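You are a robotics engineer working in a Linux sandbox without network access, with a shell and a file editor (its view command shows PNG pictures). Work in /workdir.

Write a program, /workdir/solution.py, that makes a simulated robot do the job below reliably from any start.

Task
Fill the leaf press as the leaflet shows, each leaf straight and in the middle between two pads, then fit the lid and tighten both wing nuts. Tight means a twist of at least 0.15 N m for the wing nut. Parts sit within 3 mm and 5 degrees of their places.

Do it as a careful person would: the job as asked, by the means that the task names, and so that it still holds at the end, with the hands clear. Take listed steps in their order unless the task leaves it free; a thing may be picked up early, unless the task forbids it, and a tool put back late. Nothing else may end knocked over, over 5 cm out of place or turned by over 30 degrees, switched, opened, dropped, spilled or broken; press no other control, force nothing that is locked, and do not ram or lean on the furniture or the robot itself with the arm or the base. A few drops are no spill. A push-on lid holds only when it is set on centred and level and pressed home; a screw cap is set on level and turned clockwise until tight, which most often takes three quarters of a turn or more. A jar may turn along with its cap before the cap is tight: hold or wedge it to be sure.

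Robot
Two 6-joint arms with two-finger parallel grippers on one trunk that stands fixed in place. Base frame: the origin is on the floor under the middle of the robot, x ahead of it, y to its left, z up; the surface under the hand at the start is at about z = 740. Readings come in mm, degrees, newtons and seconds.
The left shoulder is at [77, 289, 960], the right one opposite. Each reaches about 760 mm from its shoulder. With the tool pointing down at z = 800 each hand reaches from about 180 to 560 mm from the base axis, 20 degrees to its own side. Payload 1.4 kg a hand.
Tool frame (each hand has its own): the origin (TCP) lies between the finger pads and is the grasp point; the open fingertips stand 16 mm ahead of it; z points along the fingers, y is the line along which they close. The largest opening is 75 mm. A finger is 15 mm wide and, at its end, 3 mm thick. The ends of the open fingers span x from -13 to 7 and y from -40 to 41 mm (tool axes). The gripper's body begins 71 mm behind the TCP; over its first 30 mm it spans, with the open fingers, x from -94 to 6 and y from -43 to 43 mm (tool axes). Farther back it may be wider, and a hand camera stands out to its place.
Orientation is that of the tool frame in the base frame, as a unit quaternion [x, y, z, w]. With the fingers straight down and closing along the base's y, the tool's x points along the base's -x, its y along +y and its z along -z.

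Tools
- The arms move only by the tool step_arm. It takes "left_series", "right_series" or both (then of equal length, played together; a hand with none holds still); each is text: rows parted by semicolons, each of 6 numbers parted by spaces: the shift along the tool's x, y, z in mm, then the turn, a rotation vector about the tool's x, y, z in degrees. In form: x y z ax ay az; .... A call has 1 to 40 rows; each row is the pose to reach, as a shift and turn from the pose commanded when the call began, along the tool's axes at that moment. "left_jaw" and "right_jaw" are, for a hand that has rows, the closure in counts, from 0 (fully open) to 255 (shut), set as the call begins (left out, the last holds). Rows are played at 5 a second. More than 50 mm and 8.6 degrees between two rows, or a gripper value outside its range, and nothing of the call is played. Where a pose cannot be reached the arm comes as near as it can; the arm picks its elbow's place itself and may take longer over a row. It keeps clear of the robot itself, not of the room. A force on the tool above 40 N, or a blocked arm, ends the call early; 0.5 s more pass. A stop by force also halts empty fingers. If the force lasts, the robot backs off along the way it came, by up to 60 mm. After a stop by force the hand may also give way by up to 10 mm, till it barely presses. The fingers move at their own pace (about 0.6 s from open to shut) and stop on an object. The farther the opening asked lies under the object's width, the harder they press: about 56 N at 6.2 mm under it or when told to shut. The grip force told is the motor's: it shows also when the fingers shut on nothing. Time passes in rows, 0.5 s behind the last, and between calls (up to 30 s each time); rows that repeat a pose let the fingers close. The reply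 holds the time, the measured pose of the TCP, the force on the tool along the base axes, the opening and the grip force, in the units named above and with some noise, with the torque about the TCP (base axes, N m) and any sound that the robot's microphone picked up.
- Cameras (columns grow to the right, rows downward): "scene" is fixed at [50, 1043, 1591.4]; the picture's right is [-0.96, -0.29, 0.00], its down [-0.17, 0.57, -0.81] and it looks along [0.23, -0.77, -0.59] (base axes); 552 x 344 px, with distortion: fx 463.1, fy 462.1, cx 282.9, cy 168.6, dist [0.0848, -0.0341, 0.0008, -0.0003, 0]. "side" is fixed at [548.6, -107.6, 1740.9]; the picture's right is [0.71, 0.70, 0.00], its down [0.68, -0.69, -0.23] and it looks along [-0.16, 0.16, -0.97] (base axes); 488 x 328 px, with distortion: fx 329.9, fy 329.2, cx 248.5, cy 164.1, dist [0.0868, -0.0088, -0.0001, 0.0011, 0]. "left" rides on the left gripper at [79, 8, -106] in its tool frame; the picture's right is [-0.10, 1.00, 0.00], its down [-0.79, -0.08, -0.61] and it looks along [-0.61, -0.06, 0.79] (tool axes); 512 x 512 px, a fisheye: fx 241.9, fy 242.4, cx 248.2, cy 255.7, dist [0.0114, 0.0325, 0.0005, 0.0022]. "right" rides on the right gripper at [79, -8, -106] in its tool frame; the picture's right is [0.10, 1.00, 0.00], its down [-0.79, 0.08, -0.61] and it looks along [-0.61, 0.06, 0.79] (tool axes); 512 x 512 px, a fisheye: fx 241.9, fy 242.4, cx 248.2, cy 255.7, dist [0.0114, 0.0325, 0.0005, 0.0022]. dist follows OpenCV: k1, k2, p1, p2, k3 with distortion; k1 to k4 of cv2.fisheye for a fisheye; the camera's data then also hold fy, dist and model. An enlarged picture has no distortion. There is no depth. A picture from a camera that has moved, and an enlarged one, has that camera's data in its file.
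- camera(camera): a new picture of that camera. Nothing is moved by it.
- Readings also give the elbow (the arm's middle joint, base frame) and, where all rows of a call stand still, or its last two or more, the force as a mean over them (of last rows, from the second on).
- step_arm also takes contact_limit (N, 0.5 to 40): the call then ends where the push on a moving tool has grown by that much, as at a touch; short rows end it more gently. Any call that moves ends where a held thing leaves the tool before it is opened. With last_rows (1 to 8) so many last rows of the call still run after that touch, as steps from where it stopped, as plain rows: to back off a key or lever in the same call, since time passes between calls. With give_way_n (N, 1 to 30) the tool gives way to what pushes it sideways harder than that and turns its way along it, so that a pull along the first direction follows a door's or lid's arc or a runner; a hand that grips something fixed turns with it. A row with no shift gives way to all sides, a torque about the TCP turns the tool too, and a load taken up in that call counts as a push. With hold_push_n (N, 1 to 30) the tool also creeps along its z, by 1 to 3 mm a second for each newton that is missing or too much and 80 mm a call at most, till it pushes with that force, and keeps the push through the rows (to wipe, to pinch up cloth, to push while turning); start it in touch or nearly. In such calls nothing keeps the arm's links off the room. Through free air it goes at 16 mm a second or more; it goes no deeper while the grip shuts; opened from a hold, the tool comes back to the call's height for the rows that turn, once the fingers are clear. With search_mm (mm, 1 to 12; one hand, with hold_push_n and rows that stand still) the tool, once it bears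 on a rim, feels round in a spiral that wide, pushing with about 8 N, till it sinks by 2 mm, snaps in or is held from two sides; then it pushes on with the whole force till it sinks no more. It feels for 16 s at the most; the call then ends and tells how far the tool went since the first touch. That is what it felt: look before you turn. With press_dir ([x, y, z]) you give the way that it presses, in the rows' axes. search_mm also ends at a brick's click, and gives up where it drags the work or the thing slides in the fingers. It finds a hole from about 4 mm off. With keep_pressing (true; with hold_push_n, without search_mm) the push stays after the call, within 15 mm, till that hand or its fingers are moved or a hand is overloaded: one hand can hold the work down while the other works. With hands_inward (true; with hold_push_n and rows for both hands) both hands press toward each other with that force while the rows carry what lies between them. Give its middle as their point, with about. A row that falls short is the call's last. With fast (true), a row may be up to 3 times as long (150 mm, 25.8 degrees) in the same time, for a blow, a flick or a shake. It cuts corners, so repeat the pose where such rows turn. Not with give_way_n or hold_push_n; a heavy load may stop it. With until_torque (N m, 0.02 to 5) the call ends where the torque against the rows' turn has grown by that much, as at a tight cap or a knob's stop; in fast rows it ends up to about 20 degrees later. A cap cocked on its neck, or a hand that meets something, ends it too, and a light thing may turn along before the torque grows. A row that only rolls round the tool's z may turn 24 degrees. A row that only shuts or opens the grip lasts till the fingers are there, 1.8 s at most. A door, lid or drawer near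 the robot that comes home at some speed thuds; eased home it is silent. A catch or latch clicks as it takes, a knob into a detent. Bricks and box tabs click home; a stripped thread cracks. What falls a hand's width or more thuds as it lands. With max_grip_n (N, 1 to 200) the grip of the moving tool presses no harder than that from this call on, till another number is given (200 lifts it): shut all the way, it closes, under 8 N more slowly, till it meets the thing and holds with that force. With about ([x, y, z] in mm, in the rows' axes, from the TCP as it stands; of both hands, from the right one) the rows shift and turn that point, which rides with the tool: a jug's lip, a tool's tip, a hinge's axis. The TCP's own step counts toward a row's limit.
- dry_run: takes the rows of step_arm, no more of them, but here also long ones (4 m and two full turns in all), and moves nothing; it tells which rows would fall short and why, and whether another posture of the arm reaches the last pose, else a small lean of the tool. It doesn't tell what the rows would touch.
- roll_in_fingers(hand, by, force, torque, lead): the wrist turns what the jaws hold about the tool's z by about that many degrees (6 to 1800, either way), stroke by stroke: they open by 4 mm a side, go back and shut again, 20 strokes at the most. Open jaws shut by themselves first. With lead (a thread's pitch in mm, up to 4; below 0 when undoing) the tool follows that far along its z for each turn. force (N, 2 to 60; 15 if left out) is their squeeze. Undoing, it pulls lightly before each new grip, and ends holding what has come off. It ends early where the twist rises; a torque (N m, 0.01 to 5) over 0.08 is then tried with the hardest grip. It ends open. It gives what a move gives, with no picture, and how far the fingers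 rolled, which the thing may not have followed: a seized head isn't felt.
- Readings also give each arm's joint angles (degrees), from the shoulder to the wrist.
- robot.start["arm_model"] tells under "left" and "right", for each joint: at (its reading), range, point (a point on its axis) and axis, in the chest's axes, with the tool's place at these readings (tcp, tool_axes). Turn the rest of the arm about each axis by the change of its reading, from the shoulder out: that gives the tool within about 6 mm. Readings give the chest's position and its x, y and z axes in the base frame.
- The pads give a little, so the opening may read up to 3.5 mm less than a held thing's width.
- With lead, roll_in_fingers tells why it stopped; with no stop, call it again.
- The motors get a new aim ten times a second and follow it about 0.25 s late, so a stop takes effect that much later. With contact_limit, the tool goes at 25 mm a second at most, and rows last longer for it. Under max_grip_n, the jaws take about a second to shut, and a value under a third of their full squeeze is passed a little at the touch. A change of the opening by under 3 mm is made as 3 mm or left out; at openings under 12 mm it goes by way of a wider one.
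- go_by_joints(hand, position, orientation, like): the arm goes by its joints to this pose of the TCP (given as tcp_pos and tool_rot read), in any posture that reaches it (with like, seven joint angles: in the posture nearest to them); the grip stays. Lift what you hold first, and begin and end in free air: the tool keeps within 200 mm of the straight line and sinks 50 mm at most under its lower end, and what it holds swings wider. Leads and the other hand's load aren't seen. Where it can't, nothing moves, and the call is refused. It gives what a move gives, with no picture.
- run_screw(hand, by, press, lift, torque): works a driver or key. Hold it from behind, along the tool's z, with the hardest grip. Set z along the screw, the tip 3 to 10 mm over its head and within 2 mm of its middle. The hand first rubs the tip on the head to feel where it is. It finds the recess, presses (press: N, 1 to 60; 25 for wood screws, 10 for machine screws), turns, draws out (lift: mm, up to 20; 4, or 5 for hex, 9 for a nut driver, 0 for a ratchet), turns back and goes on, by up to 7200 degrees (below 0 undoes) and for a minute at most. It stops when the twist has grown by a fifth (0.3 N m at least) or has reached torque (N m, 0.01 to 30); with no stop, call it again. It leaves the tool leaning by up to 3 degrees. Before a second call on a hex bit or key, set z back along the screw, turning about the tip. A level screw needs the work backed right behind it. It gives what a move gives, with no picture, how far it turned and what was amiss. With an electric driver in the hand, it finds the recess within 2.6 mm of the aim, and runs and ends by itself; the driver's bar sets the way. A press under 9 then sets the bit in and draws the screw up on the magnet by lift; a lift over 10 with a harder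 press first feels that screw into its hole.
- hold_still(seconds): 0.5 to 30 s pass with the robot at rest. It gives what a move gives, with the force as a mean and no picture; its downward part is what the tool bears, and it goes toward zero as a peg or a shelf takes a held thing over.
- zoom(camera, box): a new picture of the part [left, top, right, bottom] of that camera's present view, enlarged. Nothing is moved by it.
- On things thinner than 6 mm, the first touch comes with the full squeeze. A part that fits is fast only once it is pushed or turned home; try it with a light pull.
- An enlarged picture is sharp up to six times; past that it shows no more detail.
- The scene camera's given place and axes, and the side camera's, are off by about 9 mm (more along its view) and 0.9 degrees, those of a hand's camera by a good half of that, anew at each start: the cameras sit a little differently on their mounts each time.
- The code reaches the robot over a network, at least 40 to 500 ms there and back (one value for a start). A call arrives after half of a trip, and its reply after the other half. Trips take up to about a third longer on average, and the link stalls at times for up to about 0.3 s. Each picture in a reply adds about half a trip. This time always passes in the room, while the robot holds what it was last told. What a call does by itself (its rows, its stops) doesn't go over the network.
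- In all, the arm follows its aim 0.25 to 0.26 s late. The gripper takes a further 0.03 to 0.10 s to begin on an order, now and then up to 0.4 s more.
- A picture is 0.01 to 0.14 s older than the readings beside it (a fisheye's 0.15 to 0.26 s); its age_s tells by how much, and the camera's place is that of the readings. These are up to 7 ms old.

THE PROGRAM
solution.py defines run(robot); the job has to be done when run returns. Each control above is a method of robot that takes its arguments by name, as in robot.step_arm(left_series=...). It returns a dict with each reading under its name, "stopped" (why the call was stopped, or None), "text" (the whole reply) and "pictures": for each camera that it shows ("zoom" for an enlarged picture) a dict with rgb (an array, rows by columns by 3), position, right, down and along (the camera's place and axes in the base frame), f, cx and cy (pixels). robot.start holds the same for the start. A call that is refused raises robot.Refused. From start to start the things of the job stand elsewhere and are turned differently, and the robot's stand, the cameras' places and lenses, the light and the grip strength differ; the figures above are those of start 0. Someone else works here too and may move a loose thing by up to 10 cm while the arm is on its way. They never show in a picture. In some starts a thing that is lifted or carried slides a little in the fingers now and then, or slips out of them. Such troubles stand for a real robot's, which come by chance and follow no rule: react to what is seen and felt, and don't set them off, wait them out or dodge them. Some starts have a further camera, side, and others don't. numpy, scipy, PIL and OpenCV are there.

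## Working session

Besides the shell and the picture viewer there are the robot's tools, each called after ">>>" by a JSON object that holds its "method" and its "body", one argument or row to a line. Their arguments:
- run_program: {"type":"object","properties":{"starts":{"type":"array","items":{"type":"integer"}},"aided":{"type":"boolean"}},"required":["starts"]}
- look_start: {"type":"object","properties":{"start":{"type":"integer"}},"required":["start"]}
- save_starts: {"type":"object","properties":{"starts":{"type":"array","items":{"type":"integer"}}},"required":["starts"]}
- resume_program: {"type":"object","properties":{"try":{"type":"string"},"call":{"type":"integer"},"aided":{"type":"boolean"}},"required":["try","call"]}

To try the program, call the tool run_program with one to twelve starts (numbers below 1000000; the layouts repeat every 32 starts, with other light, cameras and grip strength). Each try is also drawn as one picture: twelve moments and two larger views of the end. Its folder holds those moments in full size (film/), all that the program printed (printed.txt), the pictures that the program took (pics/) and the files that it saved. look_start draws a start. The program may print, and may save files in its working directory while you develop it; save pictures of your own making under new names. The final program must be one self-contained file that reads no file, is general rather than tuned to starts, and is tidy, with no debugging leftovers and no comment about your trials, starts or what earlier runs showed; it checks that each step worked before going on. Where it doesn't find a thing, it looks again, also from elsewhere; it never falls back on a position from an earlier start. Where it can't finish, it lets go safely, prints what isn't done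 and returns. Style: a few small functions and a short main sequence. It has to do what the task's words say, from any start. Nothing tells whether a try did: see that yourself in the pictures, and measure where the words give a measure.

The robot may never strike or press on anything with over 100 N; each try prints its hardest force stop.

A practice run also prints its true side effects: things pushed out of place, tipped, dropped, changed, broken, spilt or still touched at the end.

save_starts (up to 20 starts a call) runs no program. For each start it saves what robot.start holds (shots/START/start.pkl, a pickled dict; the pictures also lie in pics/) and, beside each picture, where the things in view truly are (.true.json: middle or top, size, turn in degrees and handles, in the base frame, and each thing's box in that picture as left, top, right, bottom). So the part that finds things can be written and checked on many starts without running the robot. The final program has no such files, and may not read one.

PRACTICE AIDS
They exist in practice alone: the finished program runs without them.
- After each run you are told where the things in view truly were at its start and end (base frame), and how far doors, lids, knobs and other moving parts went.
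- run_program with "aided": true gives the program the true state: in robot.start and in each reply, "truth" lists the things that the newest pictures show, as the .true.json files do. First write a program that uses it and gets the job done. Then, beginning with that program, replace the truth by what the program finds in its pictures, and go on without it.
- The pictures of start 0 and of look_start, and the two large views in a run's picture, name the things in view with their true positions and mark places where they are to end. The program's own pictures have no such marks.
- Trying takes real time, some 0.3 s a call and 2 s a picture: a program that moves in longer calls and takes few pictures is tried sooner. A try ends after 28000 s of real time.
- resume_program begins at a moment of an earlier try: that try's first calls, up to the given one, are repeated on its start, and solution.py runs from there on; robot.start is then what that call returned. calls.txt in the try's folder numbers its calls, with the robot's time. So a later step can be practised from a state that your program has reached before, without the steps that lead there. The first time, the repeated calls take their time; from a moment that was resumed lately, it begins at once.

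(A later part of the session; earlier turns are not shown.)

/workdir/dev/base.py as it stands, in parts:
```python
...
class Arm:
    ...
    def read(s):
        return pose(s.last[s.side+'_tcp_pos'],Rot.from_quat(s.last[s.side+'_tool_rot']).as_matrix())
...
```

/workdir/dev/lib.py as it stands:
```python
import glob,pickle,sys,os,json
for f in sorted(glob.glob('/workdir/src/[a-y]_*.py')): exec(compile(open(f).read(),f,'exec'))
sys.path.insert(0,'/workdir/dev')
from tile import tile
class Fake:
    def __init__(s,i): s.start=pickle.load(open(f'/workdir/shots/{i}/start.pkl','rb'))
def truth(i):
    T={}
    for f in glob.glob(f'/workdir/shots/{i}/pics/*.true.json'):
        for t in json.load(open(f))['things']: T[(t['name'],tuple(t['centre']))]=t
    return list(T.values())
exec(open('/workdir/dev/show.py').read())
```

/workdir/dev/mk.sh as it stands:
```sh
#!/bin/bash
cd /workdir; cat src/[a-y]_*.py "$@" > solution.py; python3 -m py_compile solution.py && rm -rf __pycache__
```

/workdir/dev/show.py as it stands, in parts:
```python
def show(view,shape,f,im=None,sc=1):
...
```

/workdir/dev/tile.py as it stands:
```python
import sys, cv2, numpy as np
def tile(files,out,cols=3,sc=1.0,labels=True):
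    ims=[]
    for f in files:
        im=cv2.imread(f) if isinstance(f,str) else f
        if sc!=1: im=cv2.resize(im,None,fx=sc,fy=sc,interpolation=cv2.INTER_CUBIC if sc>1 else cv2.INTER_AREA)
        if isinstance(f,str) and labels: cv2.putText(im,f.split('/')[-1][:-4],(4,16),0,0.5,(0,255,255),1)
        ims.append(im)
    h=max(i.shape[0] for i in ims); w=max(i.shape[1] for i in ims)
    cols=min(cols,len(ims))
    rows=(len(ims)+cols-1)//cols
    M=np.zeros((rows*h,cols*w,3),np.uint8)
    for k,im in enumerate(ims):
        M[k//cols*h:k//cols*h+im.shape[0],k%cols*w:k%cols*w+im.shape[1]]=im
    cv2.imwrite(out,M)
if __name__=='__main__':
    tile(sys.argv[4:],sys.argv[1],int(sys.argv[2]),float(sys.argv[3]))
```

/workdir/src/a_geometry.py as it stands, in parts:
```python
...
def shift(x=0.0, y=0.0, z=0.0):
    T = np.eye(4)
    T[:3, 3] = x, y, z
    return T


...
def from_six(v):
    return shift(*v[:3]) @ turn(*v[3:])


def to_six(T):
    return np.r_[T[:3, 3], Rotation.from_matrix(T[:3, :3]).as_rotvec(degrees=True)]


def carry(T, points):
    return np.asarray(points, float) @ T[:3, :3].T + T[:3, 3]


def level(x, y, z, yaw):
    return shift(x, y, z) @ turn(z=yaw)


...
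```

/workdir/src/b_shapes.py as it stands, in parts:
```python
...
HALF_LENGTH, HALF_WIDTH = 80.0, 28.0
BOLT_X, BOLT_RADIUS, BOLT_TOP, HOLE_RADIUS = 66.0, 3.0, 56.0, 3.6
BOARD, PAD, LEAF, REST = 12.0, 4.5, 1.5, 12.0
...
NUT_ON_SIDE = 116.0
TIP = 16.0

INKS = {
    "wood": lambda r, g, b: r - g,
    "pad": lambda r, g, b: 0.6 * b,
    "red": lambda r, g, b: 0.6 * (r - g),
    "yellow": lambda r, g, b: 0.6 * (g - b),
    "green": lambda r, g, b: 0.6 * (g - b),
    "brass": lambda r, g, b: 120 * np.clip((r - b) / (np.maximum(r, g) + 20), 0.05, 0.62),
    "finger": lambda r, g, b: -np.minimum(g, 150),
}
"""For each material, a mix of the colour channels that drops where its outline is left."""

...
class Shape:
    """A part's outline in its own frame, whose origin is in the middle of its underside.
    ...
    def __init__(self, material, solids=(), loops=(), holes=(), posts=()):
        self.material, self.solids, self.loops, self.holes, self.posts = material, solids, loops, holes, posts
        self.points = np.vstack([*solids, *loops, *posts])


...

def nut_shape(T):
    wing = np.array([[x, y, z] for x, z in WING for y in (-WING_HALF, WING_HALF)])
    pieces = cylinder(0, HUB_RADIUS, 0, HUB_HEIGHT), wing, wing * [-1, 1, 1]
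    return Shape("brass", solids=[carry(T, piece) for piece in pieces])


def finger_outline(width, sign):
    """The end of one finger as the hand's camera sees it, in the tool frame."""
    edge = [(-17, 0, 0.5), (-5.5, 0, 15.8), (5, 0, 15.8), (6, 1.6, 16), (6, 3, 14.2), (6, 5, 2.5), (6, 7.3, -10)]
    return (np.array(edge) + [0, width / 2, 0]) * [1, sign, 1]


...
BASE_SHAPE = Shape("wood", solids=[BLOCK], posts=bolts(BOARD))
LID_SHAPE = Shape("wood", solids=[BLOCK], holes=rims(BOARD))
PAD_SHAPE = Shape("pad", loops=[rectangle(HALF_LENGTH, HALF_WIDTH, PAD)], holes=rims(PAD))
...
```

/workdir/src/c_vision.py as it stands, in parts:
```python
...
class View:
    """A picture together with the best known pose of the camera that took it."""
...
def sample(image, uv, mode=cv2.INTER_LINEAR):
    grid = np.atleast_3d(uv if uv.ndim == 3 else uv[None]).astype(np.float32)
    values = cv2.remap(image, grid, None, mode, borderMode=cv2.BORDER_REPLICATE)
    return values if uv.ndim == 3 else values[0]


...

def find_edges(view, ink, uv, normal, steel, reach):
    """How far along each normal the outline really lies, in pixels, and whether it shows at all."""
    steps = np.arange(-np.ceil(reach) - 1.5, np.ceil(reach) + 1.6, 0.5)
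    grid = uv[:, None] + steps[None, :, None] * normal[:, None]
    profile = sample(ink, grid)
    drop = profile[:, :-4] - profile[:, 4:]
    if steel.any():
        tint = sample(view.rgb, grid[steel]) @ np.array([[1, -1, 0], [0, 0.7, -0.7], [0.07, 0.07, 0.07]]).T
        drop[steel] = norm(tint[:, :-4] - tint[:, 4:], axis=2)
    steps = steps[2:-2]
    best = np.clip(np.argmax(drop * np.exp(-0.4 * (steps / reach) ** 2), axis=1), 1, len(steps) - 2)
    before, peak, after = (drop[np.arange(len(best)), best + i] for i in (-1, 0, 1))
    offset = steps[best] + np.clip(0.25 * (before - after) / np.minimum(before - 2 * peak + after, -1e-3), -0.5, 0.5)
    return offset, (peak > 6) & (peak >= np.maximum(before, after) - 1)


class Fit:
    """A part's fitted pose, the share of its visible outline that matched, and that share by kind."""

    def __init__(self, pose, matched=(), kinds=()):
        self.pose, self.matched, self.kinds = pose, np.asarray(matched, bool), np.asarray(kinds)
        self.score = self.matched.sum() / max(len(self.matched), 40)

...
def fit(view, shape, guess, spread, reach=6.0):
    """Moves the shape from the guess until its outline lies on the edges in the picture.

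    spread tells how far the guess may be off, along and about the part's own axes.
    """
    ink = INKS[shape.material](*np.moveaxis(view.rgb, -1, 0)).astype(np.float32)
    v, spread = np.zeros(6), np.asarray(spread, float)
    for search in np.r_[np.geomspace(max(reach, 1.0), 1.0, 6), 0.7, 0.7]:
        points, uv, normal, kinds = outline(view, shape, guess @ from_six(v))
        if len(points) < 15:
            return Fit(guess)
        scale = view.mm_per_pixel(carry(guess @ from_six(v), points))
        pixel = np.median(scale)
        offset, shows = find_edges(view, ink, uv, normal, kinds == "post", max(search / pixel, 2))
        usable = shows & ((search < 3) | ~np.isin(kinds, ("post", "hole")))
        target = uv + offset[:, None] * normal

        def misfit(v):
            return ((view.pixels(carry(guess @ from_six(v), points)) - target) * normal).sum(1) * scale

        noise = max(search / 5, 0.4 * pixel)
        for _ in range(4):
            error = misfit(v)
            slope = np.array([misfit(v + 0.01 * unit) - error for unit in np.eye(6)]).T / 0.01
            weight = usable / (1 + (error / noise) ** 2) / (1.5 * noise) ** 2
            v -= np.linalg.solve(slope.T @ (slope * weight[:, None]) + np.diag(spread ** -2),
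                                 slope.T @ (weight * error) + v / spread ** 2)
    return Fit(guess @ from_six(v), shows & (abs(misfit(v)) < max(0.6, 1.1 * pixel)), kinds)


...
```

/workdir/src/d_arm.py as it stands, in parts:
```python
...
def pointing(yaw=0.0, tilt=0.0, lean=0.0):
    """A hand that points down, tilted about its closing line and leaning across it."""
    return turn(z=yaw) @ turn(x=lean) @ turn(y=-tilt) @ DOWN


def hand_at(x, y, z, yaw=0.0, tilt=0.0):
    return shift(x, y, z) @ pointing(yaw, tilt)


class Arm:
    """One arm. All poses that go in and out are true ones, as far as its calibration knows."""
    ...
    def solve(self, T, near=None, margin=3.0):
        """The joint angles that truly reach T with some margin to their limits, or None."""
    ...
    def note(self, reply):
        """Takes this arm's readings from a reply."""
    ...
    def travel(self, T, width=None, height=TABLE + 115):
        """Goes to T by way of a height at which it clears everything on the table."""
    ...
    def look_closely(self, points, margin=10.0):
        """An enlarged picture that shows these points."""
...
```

View /workdir/view/a.png

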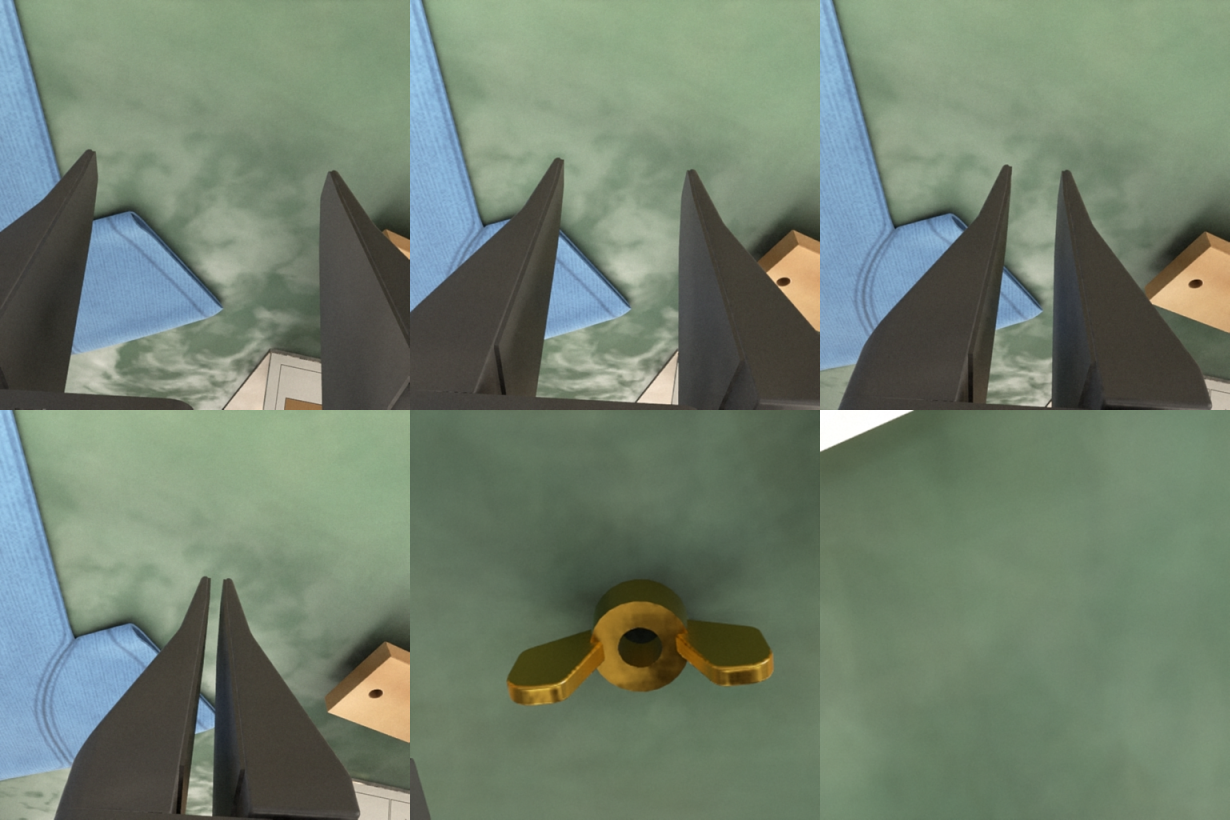

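View /workdir/view/b.png

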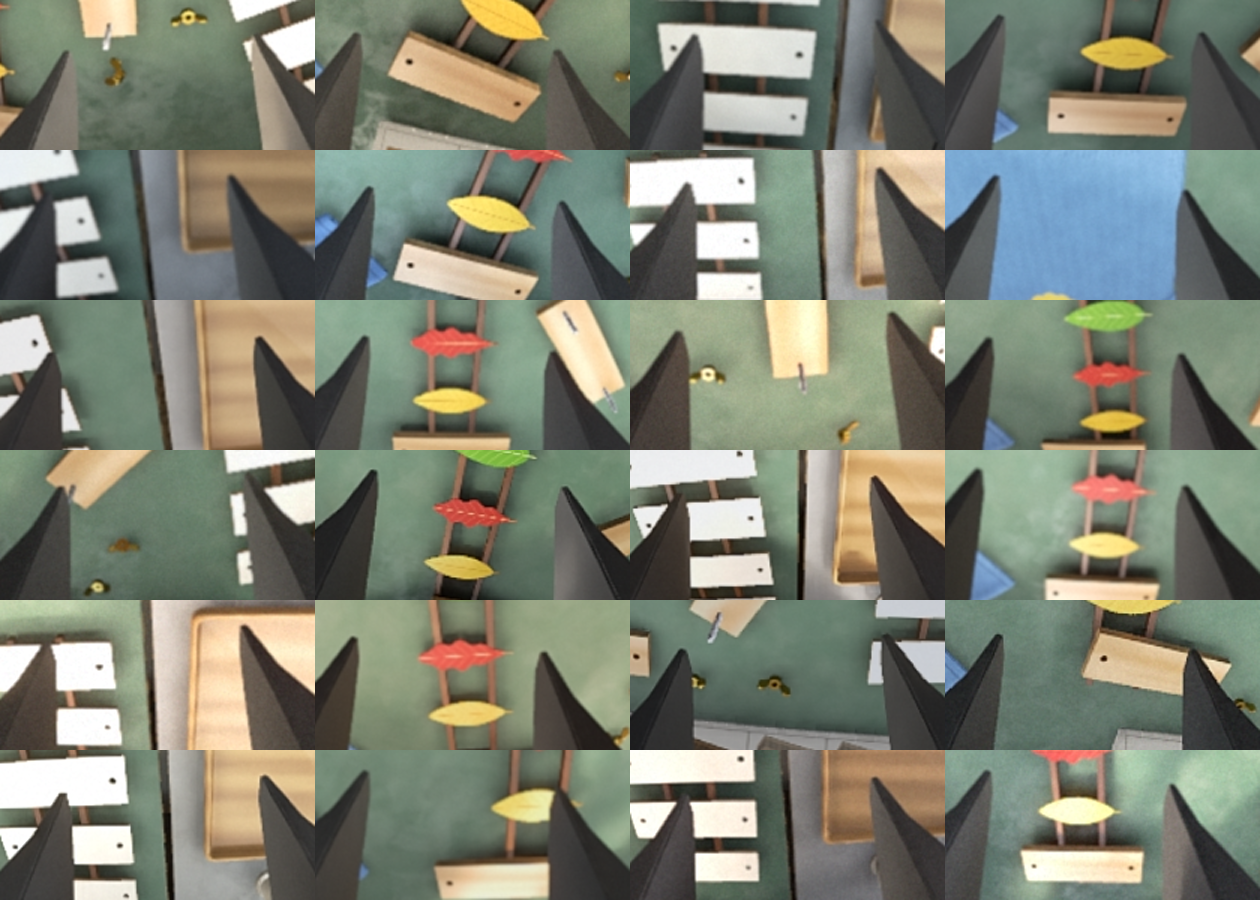

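```bash
cd /workdir && python3 - <<'E'
import re
p='src/b_shapes.py'; s=open(p).read()
s=s.replace("3.0, 56.0, 3.6","3.0, 56.0, 4.0")
s=s.replace('''TIP = 16.0
''','''TIP = 16.0
BLADES = {
    "red": [0.9, 3.0, 4.3, 5.8, 8.2, 11.2, 13.2, 13.1, 12.2, 12.9, 15.9, 19.0,
            19.3, 16.8, 14.3, 14.4, 16.2, 17.0, 14.8, 11.0, 8.1, 6.7, 4.9, 0.8],
    "yellow": [1.3, 5.3, 8.2, 10.7, 12.8, 14.7, 16.1, 17.4, 18.4, 19.0, 19.5, 19.6,
               19.5, 19.2, 18.5, 17.6, 16.5, 15.1, 13.5, 11.7, 9.6, 7.3, 4.6, 0.7],
    "green": [1.3, 7.8, 11.1, 13.7, 15.6, 17.0, 18.1, 18.8, 19.2, 19.4, 19.3, 18.9,
              18.4, 17.7, 16.8, 15.8, 14.5, 13.1, 11.6, 9.9, 8.1, 6.1, 3.9, 0.6],
}
"""Half widths of each leaf from stem to tip, at the stations below."""
STATIONS = np.linspace(-42, 50, 24)
''')
s=s.replace('''    "finger": lambda r, g, b: -np.minimum(g, 150),
''','''    "finger": lambda r, g, b: g,
''')
s=s.replace('''def nut_shape(T):''','''def leaf_shape(colour):
    edge = np.c_[STATIONS, BLADES[colour], np.full(len(STATIONS), LEAF)]
    return Shape(colour, loops=[np.r_[edge, edge[::-1] * [1, -1, 1]]])


def nut_shape(T):''')
s+='LEAF_SHAPES = {colour: leaf_shape(colour) for colour in BLADES}\n'
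open(p,'w').write(s)
p='src/c_vision.py'; s=open(p).read()
s=s.replace('''offset, shows = find_edges(view, ink, uv, normal, kinds == "post", max(search / pixel, 2))''','''any_colour = (kinds == "post") | (shape.material == "finger")
        offset, shows = find_edges(view, ink, uv, normal, any_colour, max(search / pixel, 2))''')
s=s.replace('''def find_edges(view, ink, uv, normal, steel, reach):''','''def find_edges(view, ink, uv, normal, any_colour, reach):''')
s=s.replace('''    if steel.any():
        tint = sample(view.rgb, grid[steel]) @ np.array([[1, -1, 0], [0, 0.7, -0.7], [0.07, 0.07, 0.07]]).T
        drop[steel] = norm(tint[:, :-4] - tint[:, 4:], axis=2)''','''    if any_colour.any():
        tint = sample(view.rgb, grid[any_colour]) @ np.array([[1.5, -1.5, 0], [0, 1, -1], [0.12, 0.12, 0.12]]).T
        drop[any_colour] = norm(tint[:, :-4] - tint[:, 4:], axis=2)''')
s=s.replace('''    def __init__(self, pose, matched=(), kinds=()):
        self.pose, self.matched, self.kinds = pose, np.asarray(matched, bool), np.asarray(kinds)
''','''    def __init__(self, pose, matched=(), kinds=(), firmness=None):
        self.pose, self.matched, self.kinds = pose, np.asarray(matched, bool), np.asarray(kinds)
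        self.firmness = firmness
''')
s=s.replace('''            v -= np.linalg.solve(slope.T @ (slope * weight[:, None]) + np.diag(spread ** -2),
                                 slope.T @ (weight * error) + v / spread ** 2)
    return Fit(guess @ from_six(v), shows & (abs(misfit(v)) < max(0.6, 1.1 * pixel)), kinds)''','''            firmness = slope.T @ (slope * weight[:, None])
            v -= np.linalg.solve(firmness + np.diag(spread ** -2), slope.T @ (weight * error) + v / spread ** 2)
    return Fit(guess @ from_six(v), shows & (abs(misfit(v)) < max(0.6, 1.1 * pixel)), kinds, firmness)''')
open(p,'w').write(s)
E
cat > dev/t_fing2.py <<'E'
from lib import *
np.set_printoptions(suppress=True,linewidth=170,precision=2)
L=pickle.load(open('runs/005_start0/log.pkl','rb'))
ims=[]
for i in (12,13,14,15,16,18,19,20):
    d=L[i]; a=Arm(Fake(0),d['side']); v=View(d['zoom'],a.mount)
    sh=Shape('finger',loops=[finger_outline(d['width'],s) for s in(-1,1)])
    fs=[fit(v,sh,shift(x,y,z),[6,6,6,.3,.3,.3],reach=6) for x,z in((0,0),(4,3),(-4,-3)) for y in(-4,4)]
    best=max(fs,key=lambda f:f.score)
    print(i,to_six(best.pose),np.array([f.score for f in fs]))
    ims.append(show(v,sh,best))
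tile(ims,'view/a.png',4,.7)
E
python3 dev/t_fing2.py
cat > dev/exp4.py <<'E'
def run(robot):
    import pickle
    np.set_printoptions(suppress=True,linewidth=170,precision=2)
    L=Arm(robot,'left'); log=[]
    T=hand_at(344,100,850,-7); L.travel(T); q=L.aim
    def off(): return np.r_[L.reading[:3,3]-L.command[:3,3],to_six(inv(L.command)@L.reading)[3:]]
    for n in (1,1,1,1,1,1,2,2,2,2,5,5,5,5,12,12,12):
        L.note(robot.step_arm(left_series=';'.join(['0 0 0 0 0 0']*n))); print('zero',n,off(),L.reply['t'])
    for k in range(8):
        L.note(robot.step_arm(left_series='0 0 0.2 0 0 0')); L.command=L.command@shift(z=.2); print('tiny',off())
    for k in range(8):
        L.note(robot.step_arm(left_series='0 0 2 0 0 0')); L.command=L.command@shift(z=2); print('two',off())
    for k in range(6):
        L.note(robot.step_arm(left_series='0 0 1 0 0 0;0 0 2 0 0 0;0 0 3 0 0 0;0 0 4 0 0 0;0 0 4 0 0 0;0 0 4 0 0 0')); L.command=L.command@shift(z=4); print('four',off())
    print(L.reply['text'])
E
dev/mk.sh dev/exp4.py
```

```text
12 [ 2.4  -1.43 -6.62 -0.14 -0.03  0.01] [1.   0.52 0.98 0.99 0.99 0.52]
13 [ 2.33 -1.45 -6.52 -0.16 -0.08  0.03] [0.99 0.99 0.99 1.   1.   0.56]
14 [ 2.52 -1.5  -6.76 -0.2  -0.03 -0.  ] [1.   1.   1.   1.   1.   0.56]
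15 [ 2.28 -1.49 -6.35 -0.21 -0.11 -0.04] [1. 1. 1. 1. 1. 1.]
16 [  5.16  -1.69 -10.99  -0.45  -0.05  -0.19] [1.   0.54 0.99 0.54 0.48 0.55]
18 [ 2.4  -1.43 -6.6  -0.09 -0.04  0.02] [0.99 0.52 1.   1.   1.   0.52]
19 [-5.08  6.24  2.46 -0.02  0.07 -0.32] [0.31 0.99 0.24 0.99 0.35 1.  ]
20 [-5.15  6.21  2.26  0.05 -0.04 -0.29] [0.19 0.96 0.19 0.98 0.25 0.95]
```

>>> {"method": "run_program", "body": {
  "starts": [0],
  "aided": true
}}

```text
start 0: the program ran to its end; ended at 58 s after 40 calls; force stops 0; side effects: none; picture: runs/007_start0/film.png
truly, at the start (base frame, mm): press base middle [344.0, 53.0, 769.0], turned -7.0 degrees; blotting pad middle [379.0, 247.0, 754.0], turned -76.0 degrees; red oak leaf middle [353.0, -104.0, 753.0], turned -108.0 degrees; blotting pad middle [461.0, 268.0, 754.0], turned -76.0 degrees; yellow beech leaf middle [433.0, -130.0, 753.0], turned -108.0 degrees; blotting pad middle [544.0, 289.0, 754.0], turned -76.0 degrees; green salal leaf middle [272.0, -77.0, 753.0], turned -108.0 degrees; blotting pad middle [626.0, 310.0, 754.0], turned -76.0 degrees; press lid middle [514.0, -156.0, 758.0], turned -108.0 degrees; wing nut middle [418.0, 127.0, 750.0], turned -93.0 degrees; wing nut middle [477.0, 35.0, 746.0], turned -25.0 degrees; leaf rest middle [393.0, -117.0, 746.0], turned -108.0 degrees; pad rest middle [502.0, 279.0, 746.0], turned -76.0 degrees; leaf press leaflet middle [741.0, -59.0, 873.0], turned -99.0 degrees
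truly, at the end (base frame, mm): press base middle [344.0, 53.0, 769.0], turned -7.0 degrees; blotting pad middle [379.0, 247.0, 754.0], turned -76.0 degrees; red oak leaf middle [353.0, -104.0, 753.0], turned -108.0 degrees; blotting pad middle [461.0, 268.0, 754.0], turned -76.0 degrees; yellow beech leaf middle [433.0, -130.0, 753.0], turned -108.0 degrees; blotting pad middle [544.0, 289.0, 754.0], turned -76.0 degrees; green salal leaf middle [272.0, -77.0, 753.0], turned -108.0 degrees; blotting pad middle [626.0, 310.0, 754.0], turned -76.0 degrees; press lid middle [514.0, -156.0, 758.0], turned -108.0 degrees; wing nut middle [418.0, 127.0, 750.0], turned -93.0 degrees; wing nut middle [477.0, 35.0, 746.0], turned -25.0 degrees; leaf rest middle [393.0, -117.0, 746.0], turned -108.0 degrees; pad rest middle [502.0, 279.0, 746.0], turned -76.0 degrees; leaf press leaflet middle [741.0, -59.0, 873.0], turned -99.0 degrees
    2.9   0.08 -0.58 -0.12] 5.1
zero 1 [ 0.7  -1.    2.9   0.08 -0.58 -0.12] 6.1
zero 1 [ 0.7  -1.    2.9   0.08 -0.58 -0.12] 7.1
zero 1 [ 0.7  -0.9   2.8   0.08 -0.58 -0.12] 8.2
zero 2 [ 0.6  -0.9   2.8   0.09 -0.46 -0.12] 9.3
zero 2 [ 0.6  -0.9   2.7   0.09 -0.46 -0.12] 10.6
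zero 2 [ 0.6  -0.8   2.7   0.09 -0.46 -0.12] 11.8
zero 2 [ 0.6  -0.8   2.7   0.09 -0.46 -0.12] 13.0
zero 5 [ 0.5  -0.8   2.6   0.09 -0.46 -0.12] 14.8
zero 5 [ 0.5  -0.7   2.5   0.09 -0.46 -0.12] 16.6
zero 5 [ 0.5  -0.7   2.5   0.09 -0.46 -0.12] 18.4
zero 5 [ 0.3  -0.6   2.5   0.09 -0.46 -0.12] 20.2
zero 12 [ 0.3  -0.5   2.5   0.09 -0.46 -0.12] 23.4
zero 12 [ 0.2  -0.4   2.4   0.09 -0.46 -0.12] 26.6
zero 12 [ 0.2  -0.4   2.3   0.09 -0.46 -0.12] 29.8
tiny [ 0.2  -0.3   2.5   0.09 -0.46 -0.12]
tiny [ 0.1  -0.3   2.6   0.09 -0.46 -0.12]
tiny [ 0.4  -0.4   2.6   0.09 -0.46 -0.12]
tiny [ 0.6  -0.4   2.2   0.09 -0.46 -0.12]
tiny [ 0.6  -0.4   2.4  -0.03 -0.46 -0.12]
tiny [ 0.   -0.1   1.5  -0.02 -0.34 -0.12]
tiny [-0.1  -0.3   1.6  -0.02 -0.34 -0.12]
tiny [-0.2  -0.3   1.8  -0.02 -0.34 -0.12]
two [ 0.9  -0.3   2.3   0.09 -0.46 -0.  ]
two [ 0.7  -0.6   2.4   0.09 -0.46 -0.  ]
two [ 0.1  -1.    1.8  -0.03 -0.46  0.11]
two [ 0.8  -0.7   2.2   0.09 -0.46 -0.  ]
two [ 1.1  -1.    2.2   0.09 -0.46 -0.  ]
two [ 1.1  -0.7   2.2   0.09 -0.46 -0.  ]
two [ 0.9  -0.2   2.1  -0.03 -0.46 -0.  ]
two [ 1.1  -0.4   2.7   0.09 -0.46 -0.  ]
four [ 1.   -0.6   3.1   0.09 -0.46 -0.  ]
four [ 1.5  -0.6   3.1   0.09 -0.46 -0.  ]
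four [ 0.9  -0.6   2.9   0.09 -0.46 -0.  ]
four [ 1.2  -0.9   2.5   0.09 -0.46 -0.  ]
four [ 1.2  -0.9   3.6   0.09 -0.46 -0.  ]
four [ 0.6  -0.5   2.6  -0.03 -0.46  0.11]
t: 58.0
left_tcp_pos: [344.6, 99.5, 811.0]
left_tool_rot: [0.062, 0.998, 0.0, 0.004]
left_ft_force: [0.1, 0.3, 0.5]
left_mean force: [-0.13, -0.11, -0.17]
left_moment: [0.01, 0.01, 0.0]
left_gripper_width: 74.9
left_finger_force: 0.1
left_joint angles: [32.2, 34.1, 0.0, 99.9, 45.6, 90.1, 25.1]
left_elbow: [202.0, 211.1, 1178.9]
right_tcp_pos: [343.1, -194.4, 958.2]
right_tool_rot: [0.001, 1.0, 0.001, -0.002]
right_ft_force: [0.0, -0.7, -0.1]
right_mean force: [-0.02, 0.13, -0.37]
right_moment: [-0.01, -0.02, 0.01]
right_gripper_width: 74.9
right_finger_force: 0.1
right_joint angles: [17.8, 15.9, 0.0, 91.4, 72.9, 89.9, 17.9]
right_elbow: [148.0, -272.2, 1213.9]
left joints allow a turn about the tool's z of: [150.0, -90.0]
chest position: [0.0, -0.0, 960.1]
chest axes: [[1.0, 0.0, 0.0], [0.0, 1.0, 0.0], [0.0, 0.0, 1.0]]
```

View /workdir/view/a.png

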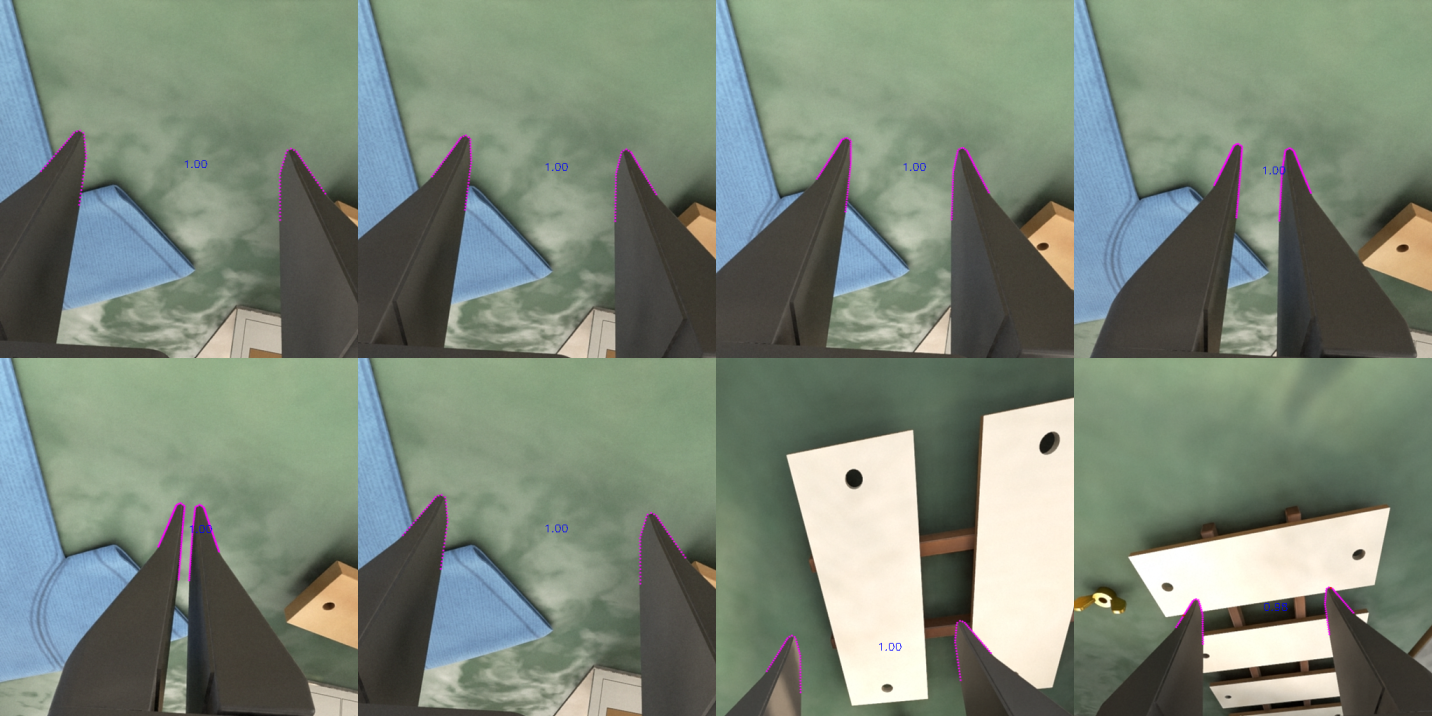

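```bash
cd /workdir && cat >> src/d_arm.py <<'E'

E
cat > dev/aid.py <<'E'

import pickle
np.set_printoptions(suppress=True,linewidth=170,precision=2)
def true_parts(truth):
    out={'pad':[],'nut':[]}
    for t in truth:
        c=t['centre']; n=t['name']
        if n=='press base': out['base']=level(c[0],c[1],740,t['yaw'])
        if n=='press lid': out['lid']=level(c[0],c[1],c[2]-6,t['yaw'])
        if n=='blotting pad': out['pad'].append(level(c[0],c[1],752,t['yaw']))
        for k in('red','yellow','green'):
            if n.startswith(k): out[k]=level(c[0],c[1],752,t['yaw'])
        if n=='wing nut': out['nut'].append((c,t['yaw'],t.get('tilt',0)))
    out['pad'].sort(key=lambda T:T[0,3])
    return out
def find_fingers(arm):
    shape=Shape('finger',loops=[finger_outline(arm.width,s) for s in(-1,1)])
    view=arm.look_closely(carry(arm.pose,shape.points),margin=14)
    view=View(view.lens,arm.mount)
    best=max((fit(view,shape,shift(x,y,z),[8,8,8,.3,.3,.3]) for x in(-6,0,6) for y in(-8,0,8) for z in (0,)),key=lambda f:f.score)
    print('fingers',arm.side,to_six(best.pose),best.score)
    arm.mount=inv(best.pose)@arm.mount
def multi(v,sh,g,sp,wide=8):
    return max((fit(v,sh,g@level(x,y,0,w),sp,reach=8) for x in(-wide,0,wide) for y in(-wide,0,wide) for w in(-4,4)),key=lambda f:f.score)
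E
cat > dev/exp5.py <<'E'
def run(robot):
    P=true_parts(robot.start['truth']); log=[]
    arms={s:Arm(robot,s) for s in('left','right')}
    rs=np.random.RandomState(1)
    for side in('left','right'):
        A=arms[side]; O=arms['left' if side=='right' else 'right']
        O.travel(hand_at(300,O.sign*400,930))
        find_fingers(A)
        T=[('base',BASE_SHAPE,P['base'])]*9
        if side=='left': T+=[('pad%d'%i,PAD_SHAPE,p) for i,p in enumerate(P['pad']) for _ in range(3)]
        else: T+=[(k,LEAF_SHAPES[k],P[k]) for k in('green','red','yellow') for _ in range(3)]+[('lid',LID_SHAPE,P['lid'])]*3
        for name,sh,g in T:
            for _ in range(200):
                yaw=rs.uniform(-110,110); tilt=rs.choice([0,0,15,30]); lean=rs.uniform(-8,8)
                H=shift(*g[:2,3],rs.uniform(835,860))@pointing(yaw,tilt,lean)@shift(-rs.uniform(0,30),0,0)
                if H[2,3]>830 and H[0,3]<P['lid'][0,3]+0 and A.solve(H) is not None: break
            else: continue
            A.travel(H,height=850)
            v=A.look_closely(carry(g,sh.points),margin=22)
            log.append(dict(side=side,name=name,g=g,q=A.q.copy(),aim=A.aim,zoom=v.lens,width=A.width,mount=A.mount))
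    pickle.dump(dict(log=log,start=robot.start),open('log.pkl','wb'))
E
dev/mk.sh dev/aid.py dev/exp5.py
```

```text
(no output)
```

>>> {"method": "run_program", "body": {
  "starts": [0,1,23],
  "aided": true
}}

```text
start 0: the program ran to its end; ended at 148 s after 91 calls; force stops 0; side effects: none; picture: runs/008_start0/film.png
truly, at the start (base frame, mm): press base middle [344.0, 53.0, 769.0], turned -7.0 degrees; blotting pad middle [379.0, 247.0, 754.0], turned -76.0 degrees; red oak leaf middle [353.0, -104.0, 753.0], turned -108.0 degrees; blotting pad middle [461.0, 268.0, 754.0], turned -76.0 degrees; yellow beech leaf middle [433.0, -130.0, 753.0], turned -108.0 degrees; blotting pad middle [544.0, 289.0, 754.0], turned -76.0 degrees; green salal leaf middle [272.0, -77.0, 753.0], turned -108.0 degrees; blotting pad middle [626.0, 310.0, 754.0], turned -76.0 degrees; press lid middle [514.0, -156.0, 758.0], turned -108.0 degrees; wing nut middle [418.0, 127.0, 750.0], turned -93.0 degrees; wing nut middle [477.0, 35.0, 746.0], turned -25.0 degrees; leaf rest middle [393.0, -117.0, 746.0], turned -108.0 degrees; pad rest middle [502.0, 279.0, 746.0], turned -76.0 degrees; leaf press leaflet middle [741.0, -59.0, 873.0], turned -99.0 degrees
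truly, at the end (base frame, mm): press base middle [344.0, 53.0, 769.0], turned -7.0 degrees; blotting pad middle [379.0, 247.0, 754.0], turned -76.0 degrees; red oak leaf middle [353.0, -104.0, 753.0], turned -108.0 degrees; blotting pad middle [461.0, 268.0, 754.0], turned -76.0 degrees; yellow beech leaf middle [433.0, -130.0, 753.0], turned -108.0 degrees; blotting pad middle [544.0, 289.0, 754.0], turned -76.0 degrees; green salal leaf middle [272.0, -77.0, 753.0], turned -108.0 degrees; blotting pad middle [626.0, 310.0, 754.0], turned -76.0 degrees; press lid middle [514.0, -156.0, 758.0], turned -108.0 degrees; wing nut middle [418.0, 127.0, 750.0], turned -93.0 degrees; wing nut middle [477.0, 35.0, 746.0], turned -25.0 degrees; leaf rest middle [393.0, -117.0, 746.0], turned -108.0 degrees; leaf press leaflet middle [741.0, -59.0, 873.0], turned -99.0 degrees; oak tray middle [375.0, 590.0, 751.0], turned -90.0 degrees; pad rest middle [502.0, 279.0, 746.0], turned -76.0 degrees; twin vase middle [557.0, 600.0, 789.0], turned -90.0 degrees
fingers left [-5.11  6.27  2.46  0.1  -0.04 -0.24] 0.9404761904761905
fingers right [ 2.39 -1.45 -6.62 -0.09 -0.06  0.04] 1.0

start 1: the program ran to its end; ended at 179 s after 95 calls; force stops 0; side effects: none; picture: runs/008_start1/film.png
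truly, at the start (base frame, mm): press base middle [381.0, 120.0, 769.0], turned 149.0 degrees; blotting pad middle [283.0, 421.0, 754.0], turned -94.0 degrees; red oak leaf middle [357.0, -75.0, 753.0], turned -91.0 degrees; blotting pad middle [368.0, 415.0, 754.0], turned -94.0 degrees; yellow beech leaf middle [442.0, -77.0, 753.0], turned -91.0 degrees; blotting pad middle [453.0, 409.0, 754.0], turned -94.0 degrees; green salal leaf middle [272.0, -73.0, 753.0], turned -91.0 degrees; blotting pad middle [538.0, 403.0, 754.0], turned -94.0 degrees; press lid middle [526.0, -78.0, 758.0], turned -91.0 degrees; wing nut middle [452.0, 228.0, 746.0], turned 162.0 degrees; wing nut middle [567.0, 253.0, 750.0], turned -86.0 degrees; leaf rest middle [399.0, -76.0, 746.0], turned -91.0 degrees; pad rest middle [410.0, 412.0, 746.0], turned -94.0 degrees; oak tray middle [375.0, 690.0, 751.0], turned -90.0 degrees; twin vase middle [557.0, 700.0, 789.0], turned -90.0 degrees; blue t-shirt middle [498.0, -469.0, 742.0], its own corners (two of the hem, then the upper outer ends) [[246.0, -336.0, 742.0], [292.0, -666.0, 742.0], [647.0, -703.0, 743.0], [577.0, -203.0, 743.0]], the middle of its top edge [699.0, -441.0, 742.0], 100% lying open
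truly, at the end (base frame, mm): press base middle [381.0, 120.0, 769.0], turned 149.0 degrees; blotting pad middle [283.0, 421.0, 754.0], turned -94.0 degrees; red oak leaf middle [357.0, -75.0, 753.0], turned -91.0 degrees; blotting pad middle [368.0, 415.0, 754.0], turned -94.0 degrees; yellow beech leaf middle [442.0, -77.0, 753.0], turned -91.0 degrees; blotting pad middle [453.0, 409.0, 754.0], turned -94.0 degrees; green salal leaf middle [272.0, -73.0, 753.0], turned -91.0 degrees; blotting pad middle [538.0, 403.0, 754.0], turned -94.0 degrees; press lid middle [526.0, -78.0, 758.0], turned -91.0 degrees; wing nut middle [452.0, 228.0, 746.0], turned 162.0 degrees; wing nut middle [567.0, 253.0, 750.0], turned -86.0 degrees; leaf rest middle [399.0, -76.0, 746.0], turned -91.0 degrees; pad rest middle [410.0, 412.0, 746.0], turned -94.0 degrees; leaf press leaflet middle [727.0, 120.0, 873.0], turned -84.0 degrees; oak tray middle [375.0, 690.0, 751.0], turned -90.0 degrees; blue t-shirt middle [498.0, -469.0, 742.0], its own corners (two of the hem, then the upper outer ends) [[246.0, -336.0, 742.0], [292.0, -666.0, 742.0], [647.0, -703.0, 743.0], [577.0, -203.0, 743.0]], the middle of its top edge [699.0, -441.0, 742.0], 100% lying open
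fingers left [-1.5   3.07 11.14 -0.24 -0.02 -0.03] 0.7857142857142857
fingers right [ 7.    1.56 -2.97  0.12  0.29 -0.04] 0.9880952380952381

start 23: the program crashed; ended at 153 s after 93 calls; force stops 0; side effects: none; picture: runs/008_start23/film.png
truly, at the start (base frame, mm): press base middle [389.0, 118.0, 769.0], turned 5.0 degrees; blotting pad middle [309.0, 303.0, 754.0], turned -90.0 degrees; red oak leaf middle [379.0, -107.0, 753.0], turned -96.0 degrees; blotting pad middle [394.0, 304.0, 754.0], turned -90.0 degrees; yellow beech leaf middle [463.0, -116.0, 753.0], turned -96.0 degrees; blotting pad middle [479.0, 304.0, 754.0], turned -90.0 degrees; green salal leaf middle [294.0, -97.0, 753.0], turned -96.0 degrees; blotting pad middle [564.0, 304.0, 754.0], turned -90.0 degrees; press lid middle [548.0, -125.0, 758.0], turned -96.0 degrees; wing nut middle [501.0, 183.0, 750.0], turned -69.0 degrees; wing nut middle [535.0, 111.0, 750.0], turned -100.0 degrees; leaf rest middle [421.0, -111.0, 746.0], turned -96.0 degrees; pad rest middle [437.0, 304.0, 746.0], turned -90.0 degrees; leaf press leaflet middle [740.0, 45.0, 873.0], turned -97.0 degrees
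truly, at the end (base frame, mm): press base middle [389.0, 118.0, 769.0], turned 5.0 degrees; blotting pad middle [309.0, 303.0, 754.0], turned -90.0 degrees; red oak leaf middle [379.0, -107.0, 753.0], turned -96.0 degrees; blotting pad middle [394.0, 304.0, 754.0], turned -90.0 degrees; yellow beech leaf middle [463.0, -116.0, 753.0], turned -96.0 degrees; blotting pad middle [479.0, 304.0, 754.0], turned -90.0 degrees; green salal leaf middle [294.0, -97.0, 753.0], turned -96.0 degrees; blotting pad middle [564.0, 304.0, 754.0], turned -90.0 degrees; press lid middle [548.0, -125.0, 758.0], turned -96.0 degrees; wing nut middle [501.0, 183.0, 750.0], turned -69.0 degrees; wing nut middle [535.0, 111.0, 750.0], turned -100.0 degrees; leaf rest middle [421.0, -111.0, 746.0], turned -96.0 degrees; leaf press leaflet middle [740.0, 45.0, 873.0], turned -97.0 degrees; pad rest middle [437.0, 304.0, 746.0], turned -90.0 degrees; oak tray middle [375.0, 590.0, 751.0], turned -90.0 degrees; twin vase middle [557.0, 600.0, 789.0], turned -90.0 degrees
fingers left [ 1.1   1.04  1.14  0.2   0.06 -0.07] 0.9761904761904762
fingers right [-3.39 -3.25 -5.06  0.31  0.09 -0.2 ] 0.9880952380952381
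Traceback (most recent call last):
  File "solution.py", line 659, in run
    A.travel(H,height=850)
    ~~~~~~~~^^^^^^^^^^^^^^
  File "solution.py", line 566, in travel
    raise Trouble(f"the {self.side} arm was stopped on its way: {stopped}")
<run_path>.Trouble: the right arm was stopped on its way: the arm fell short
```

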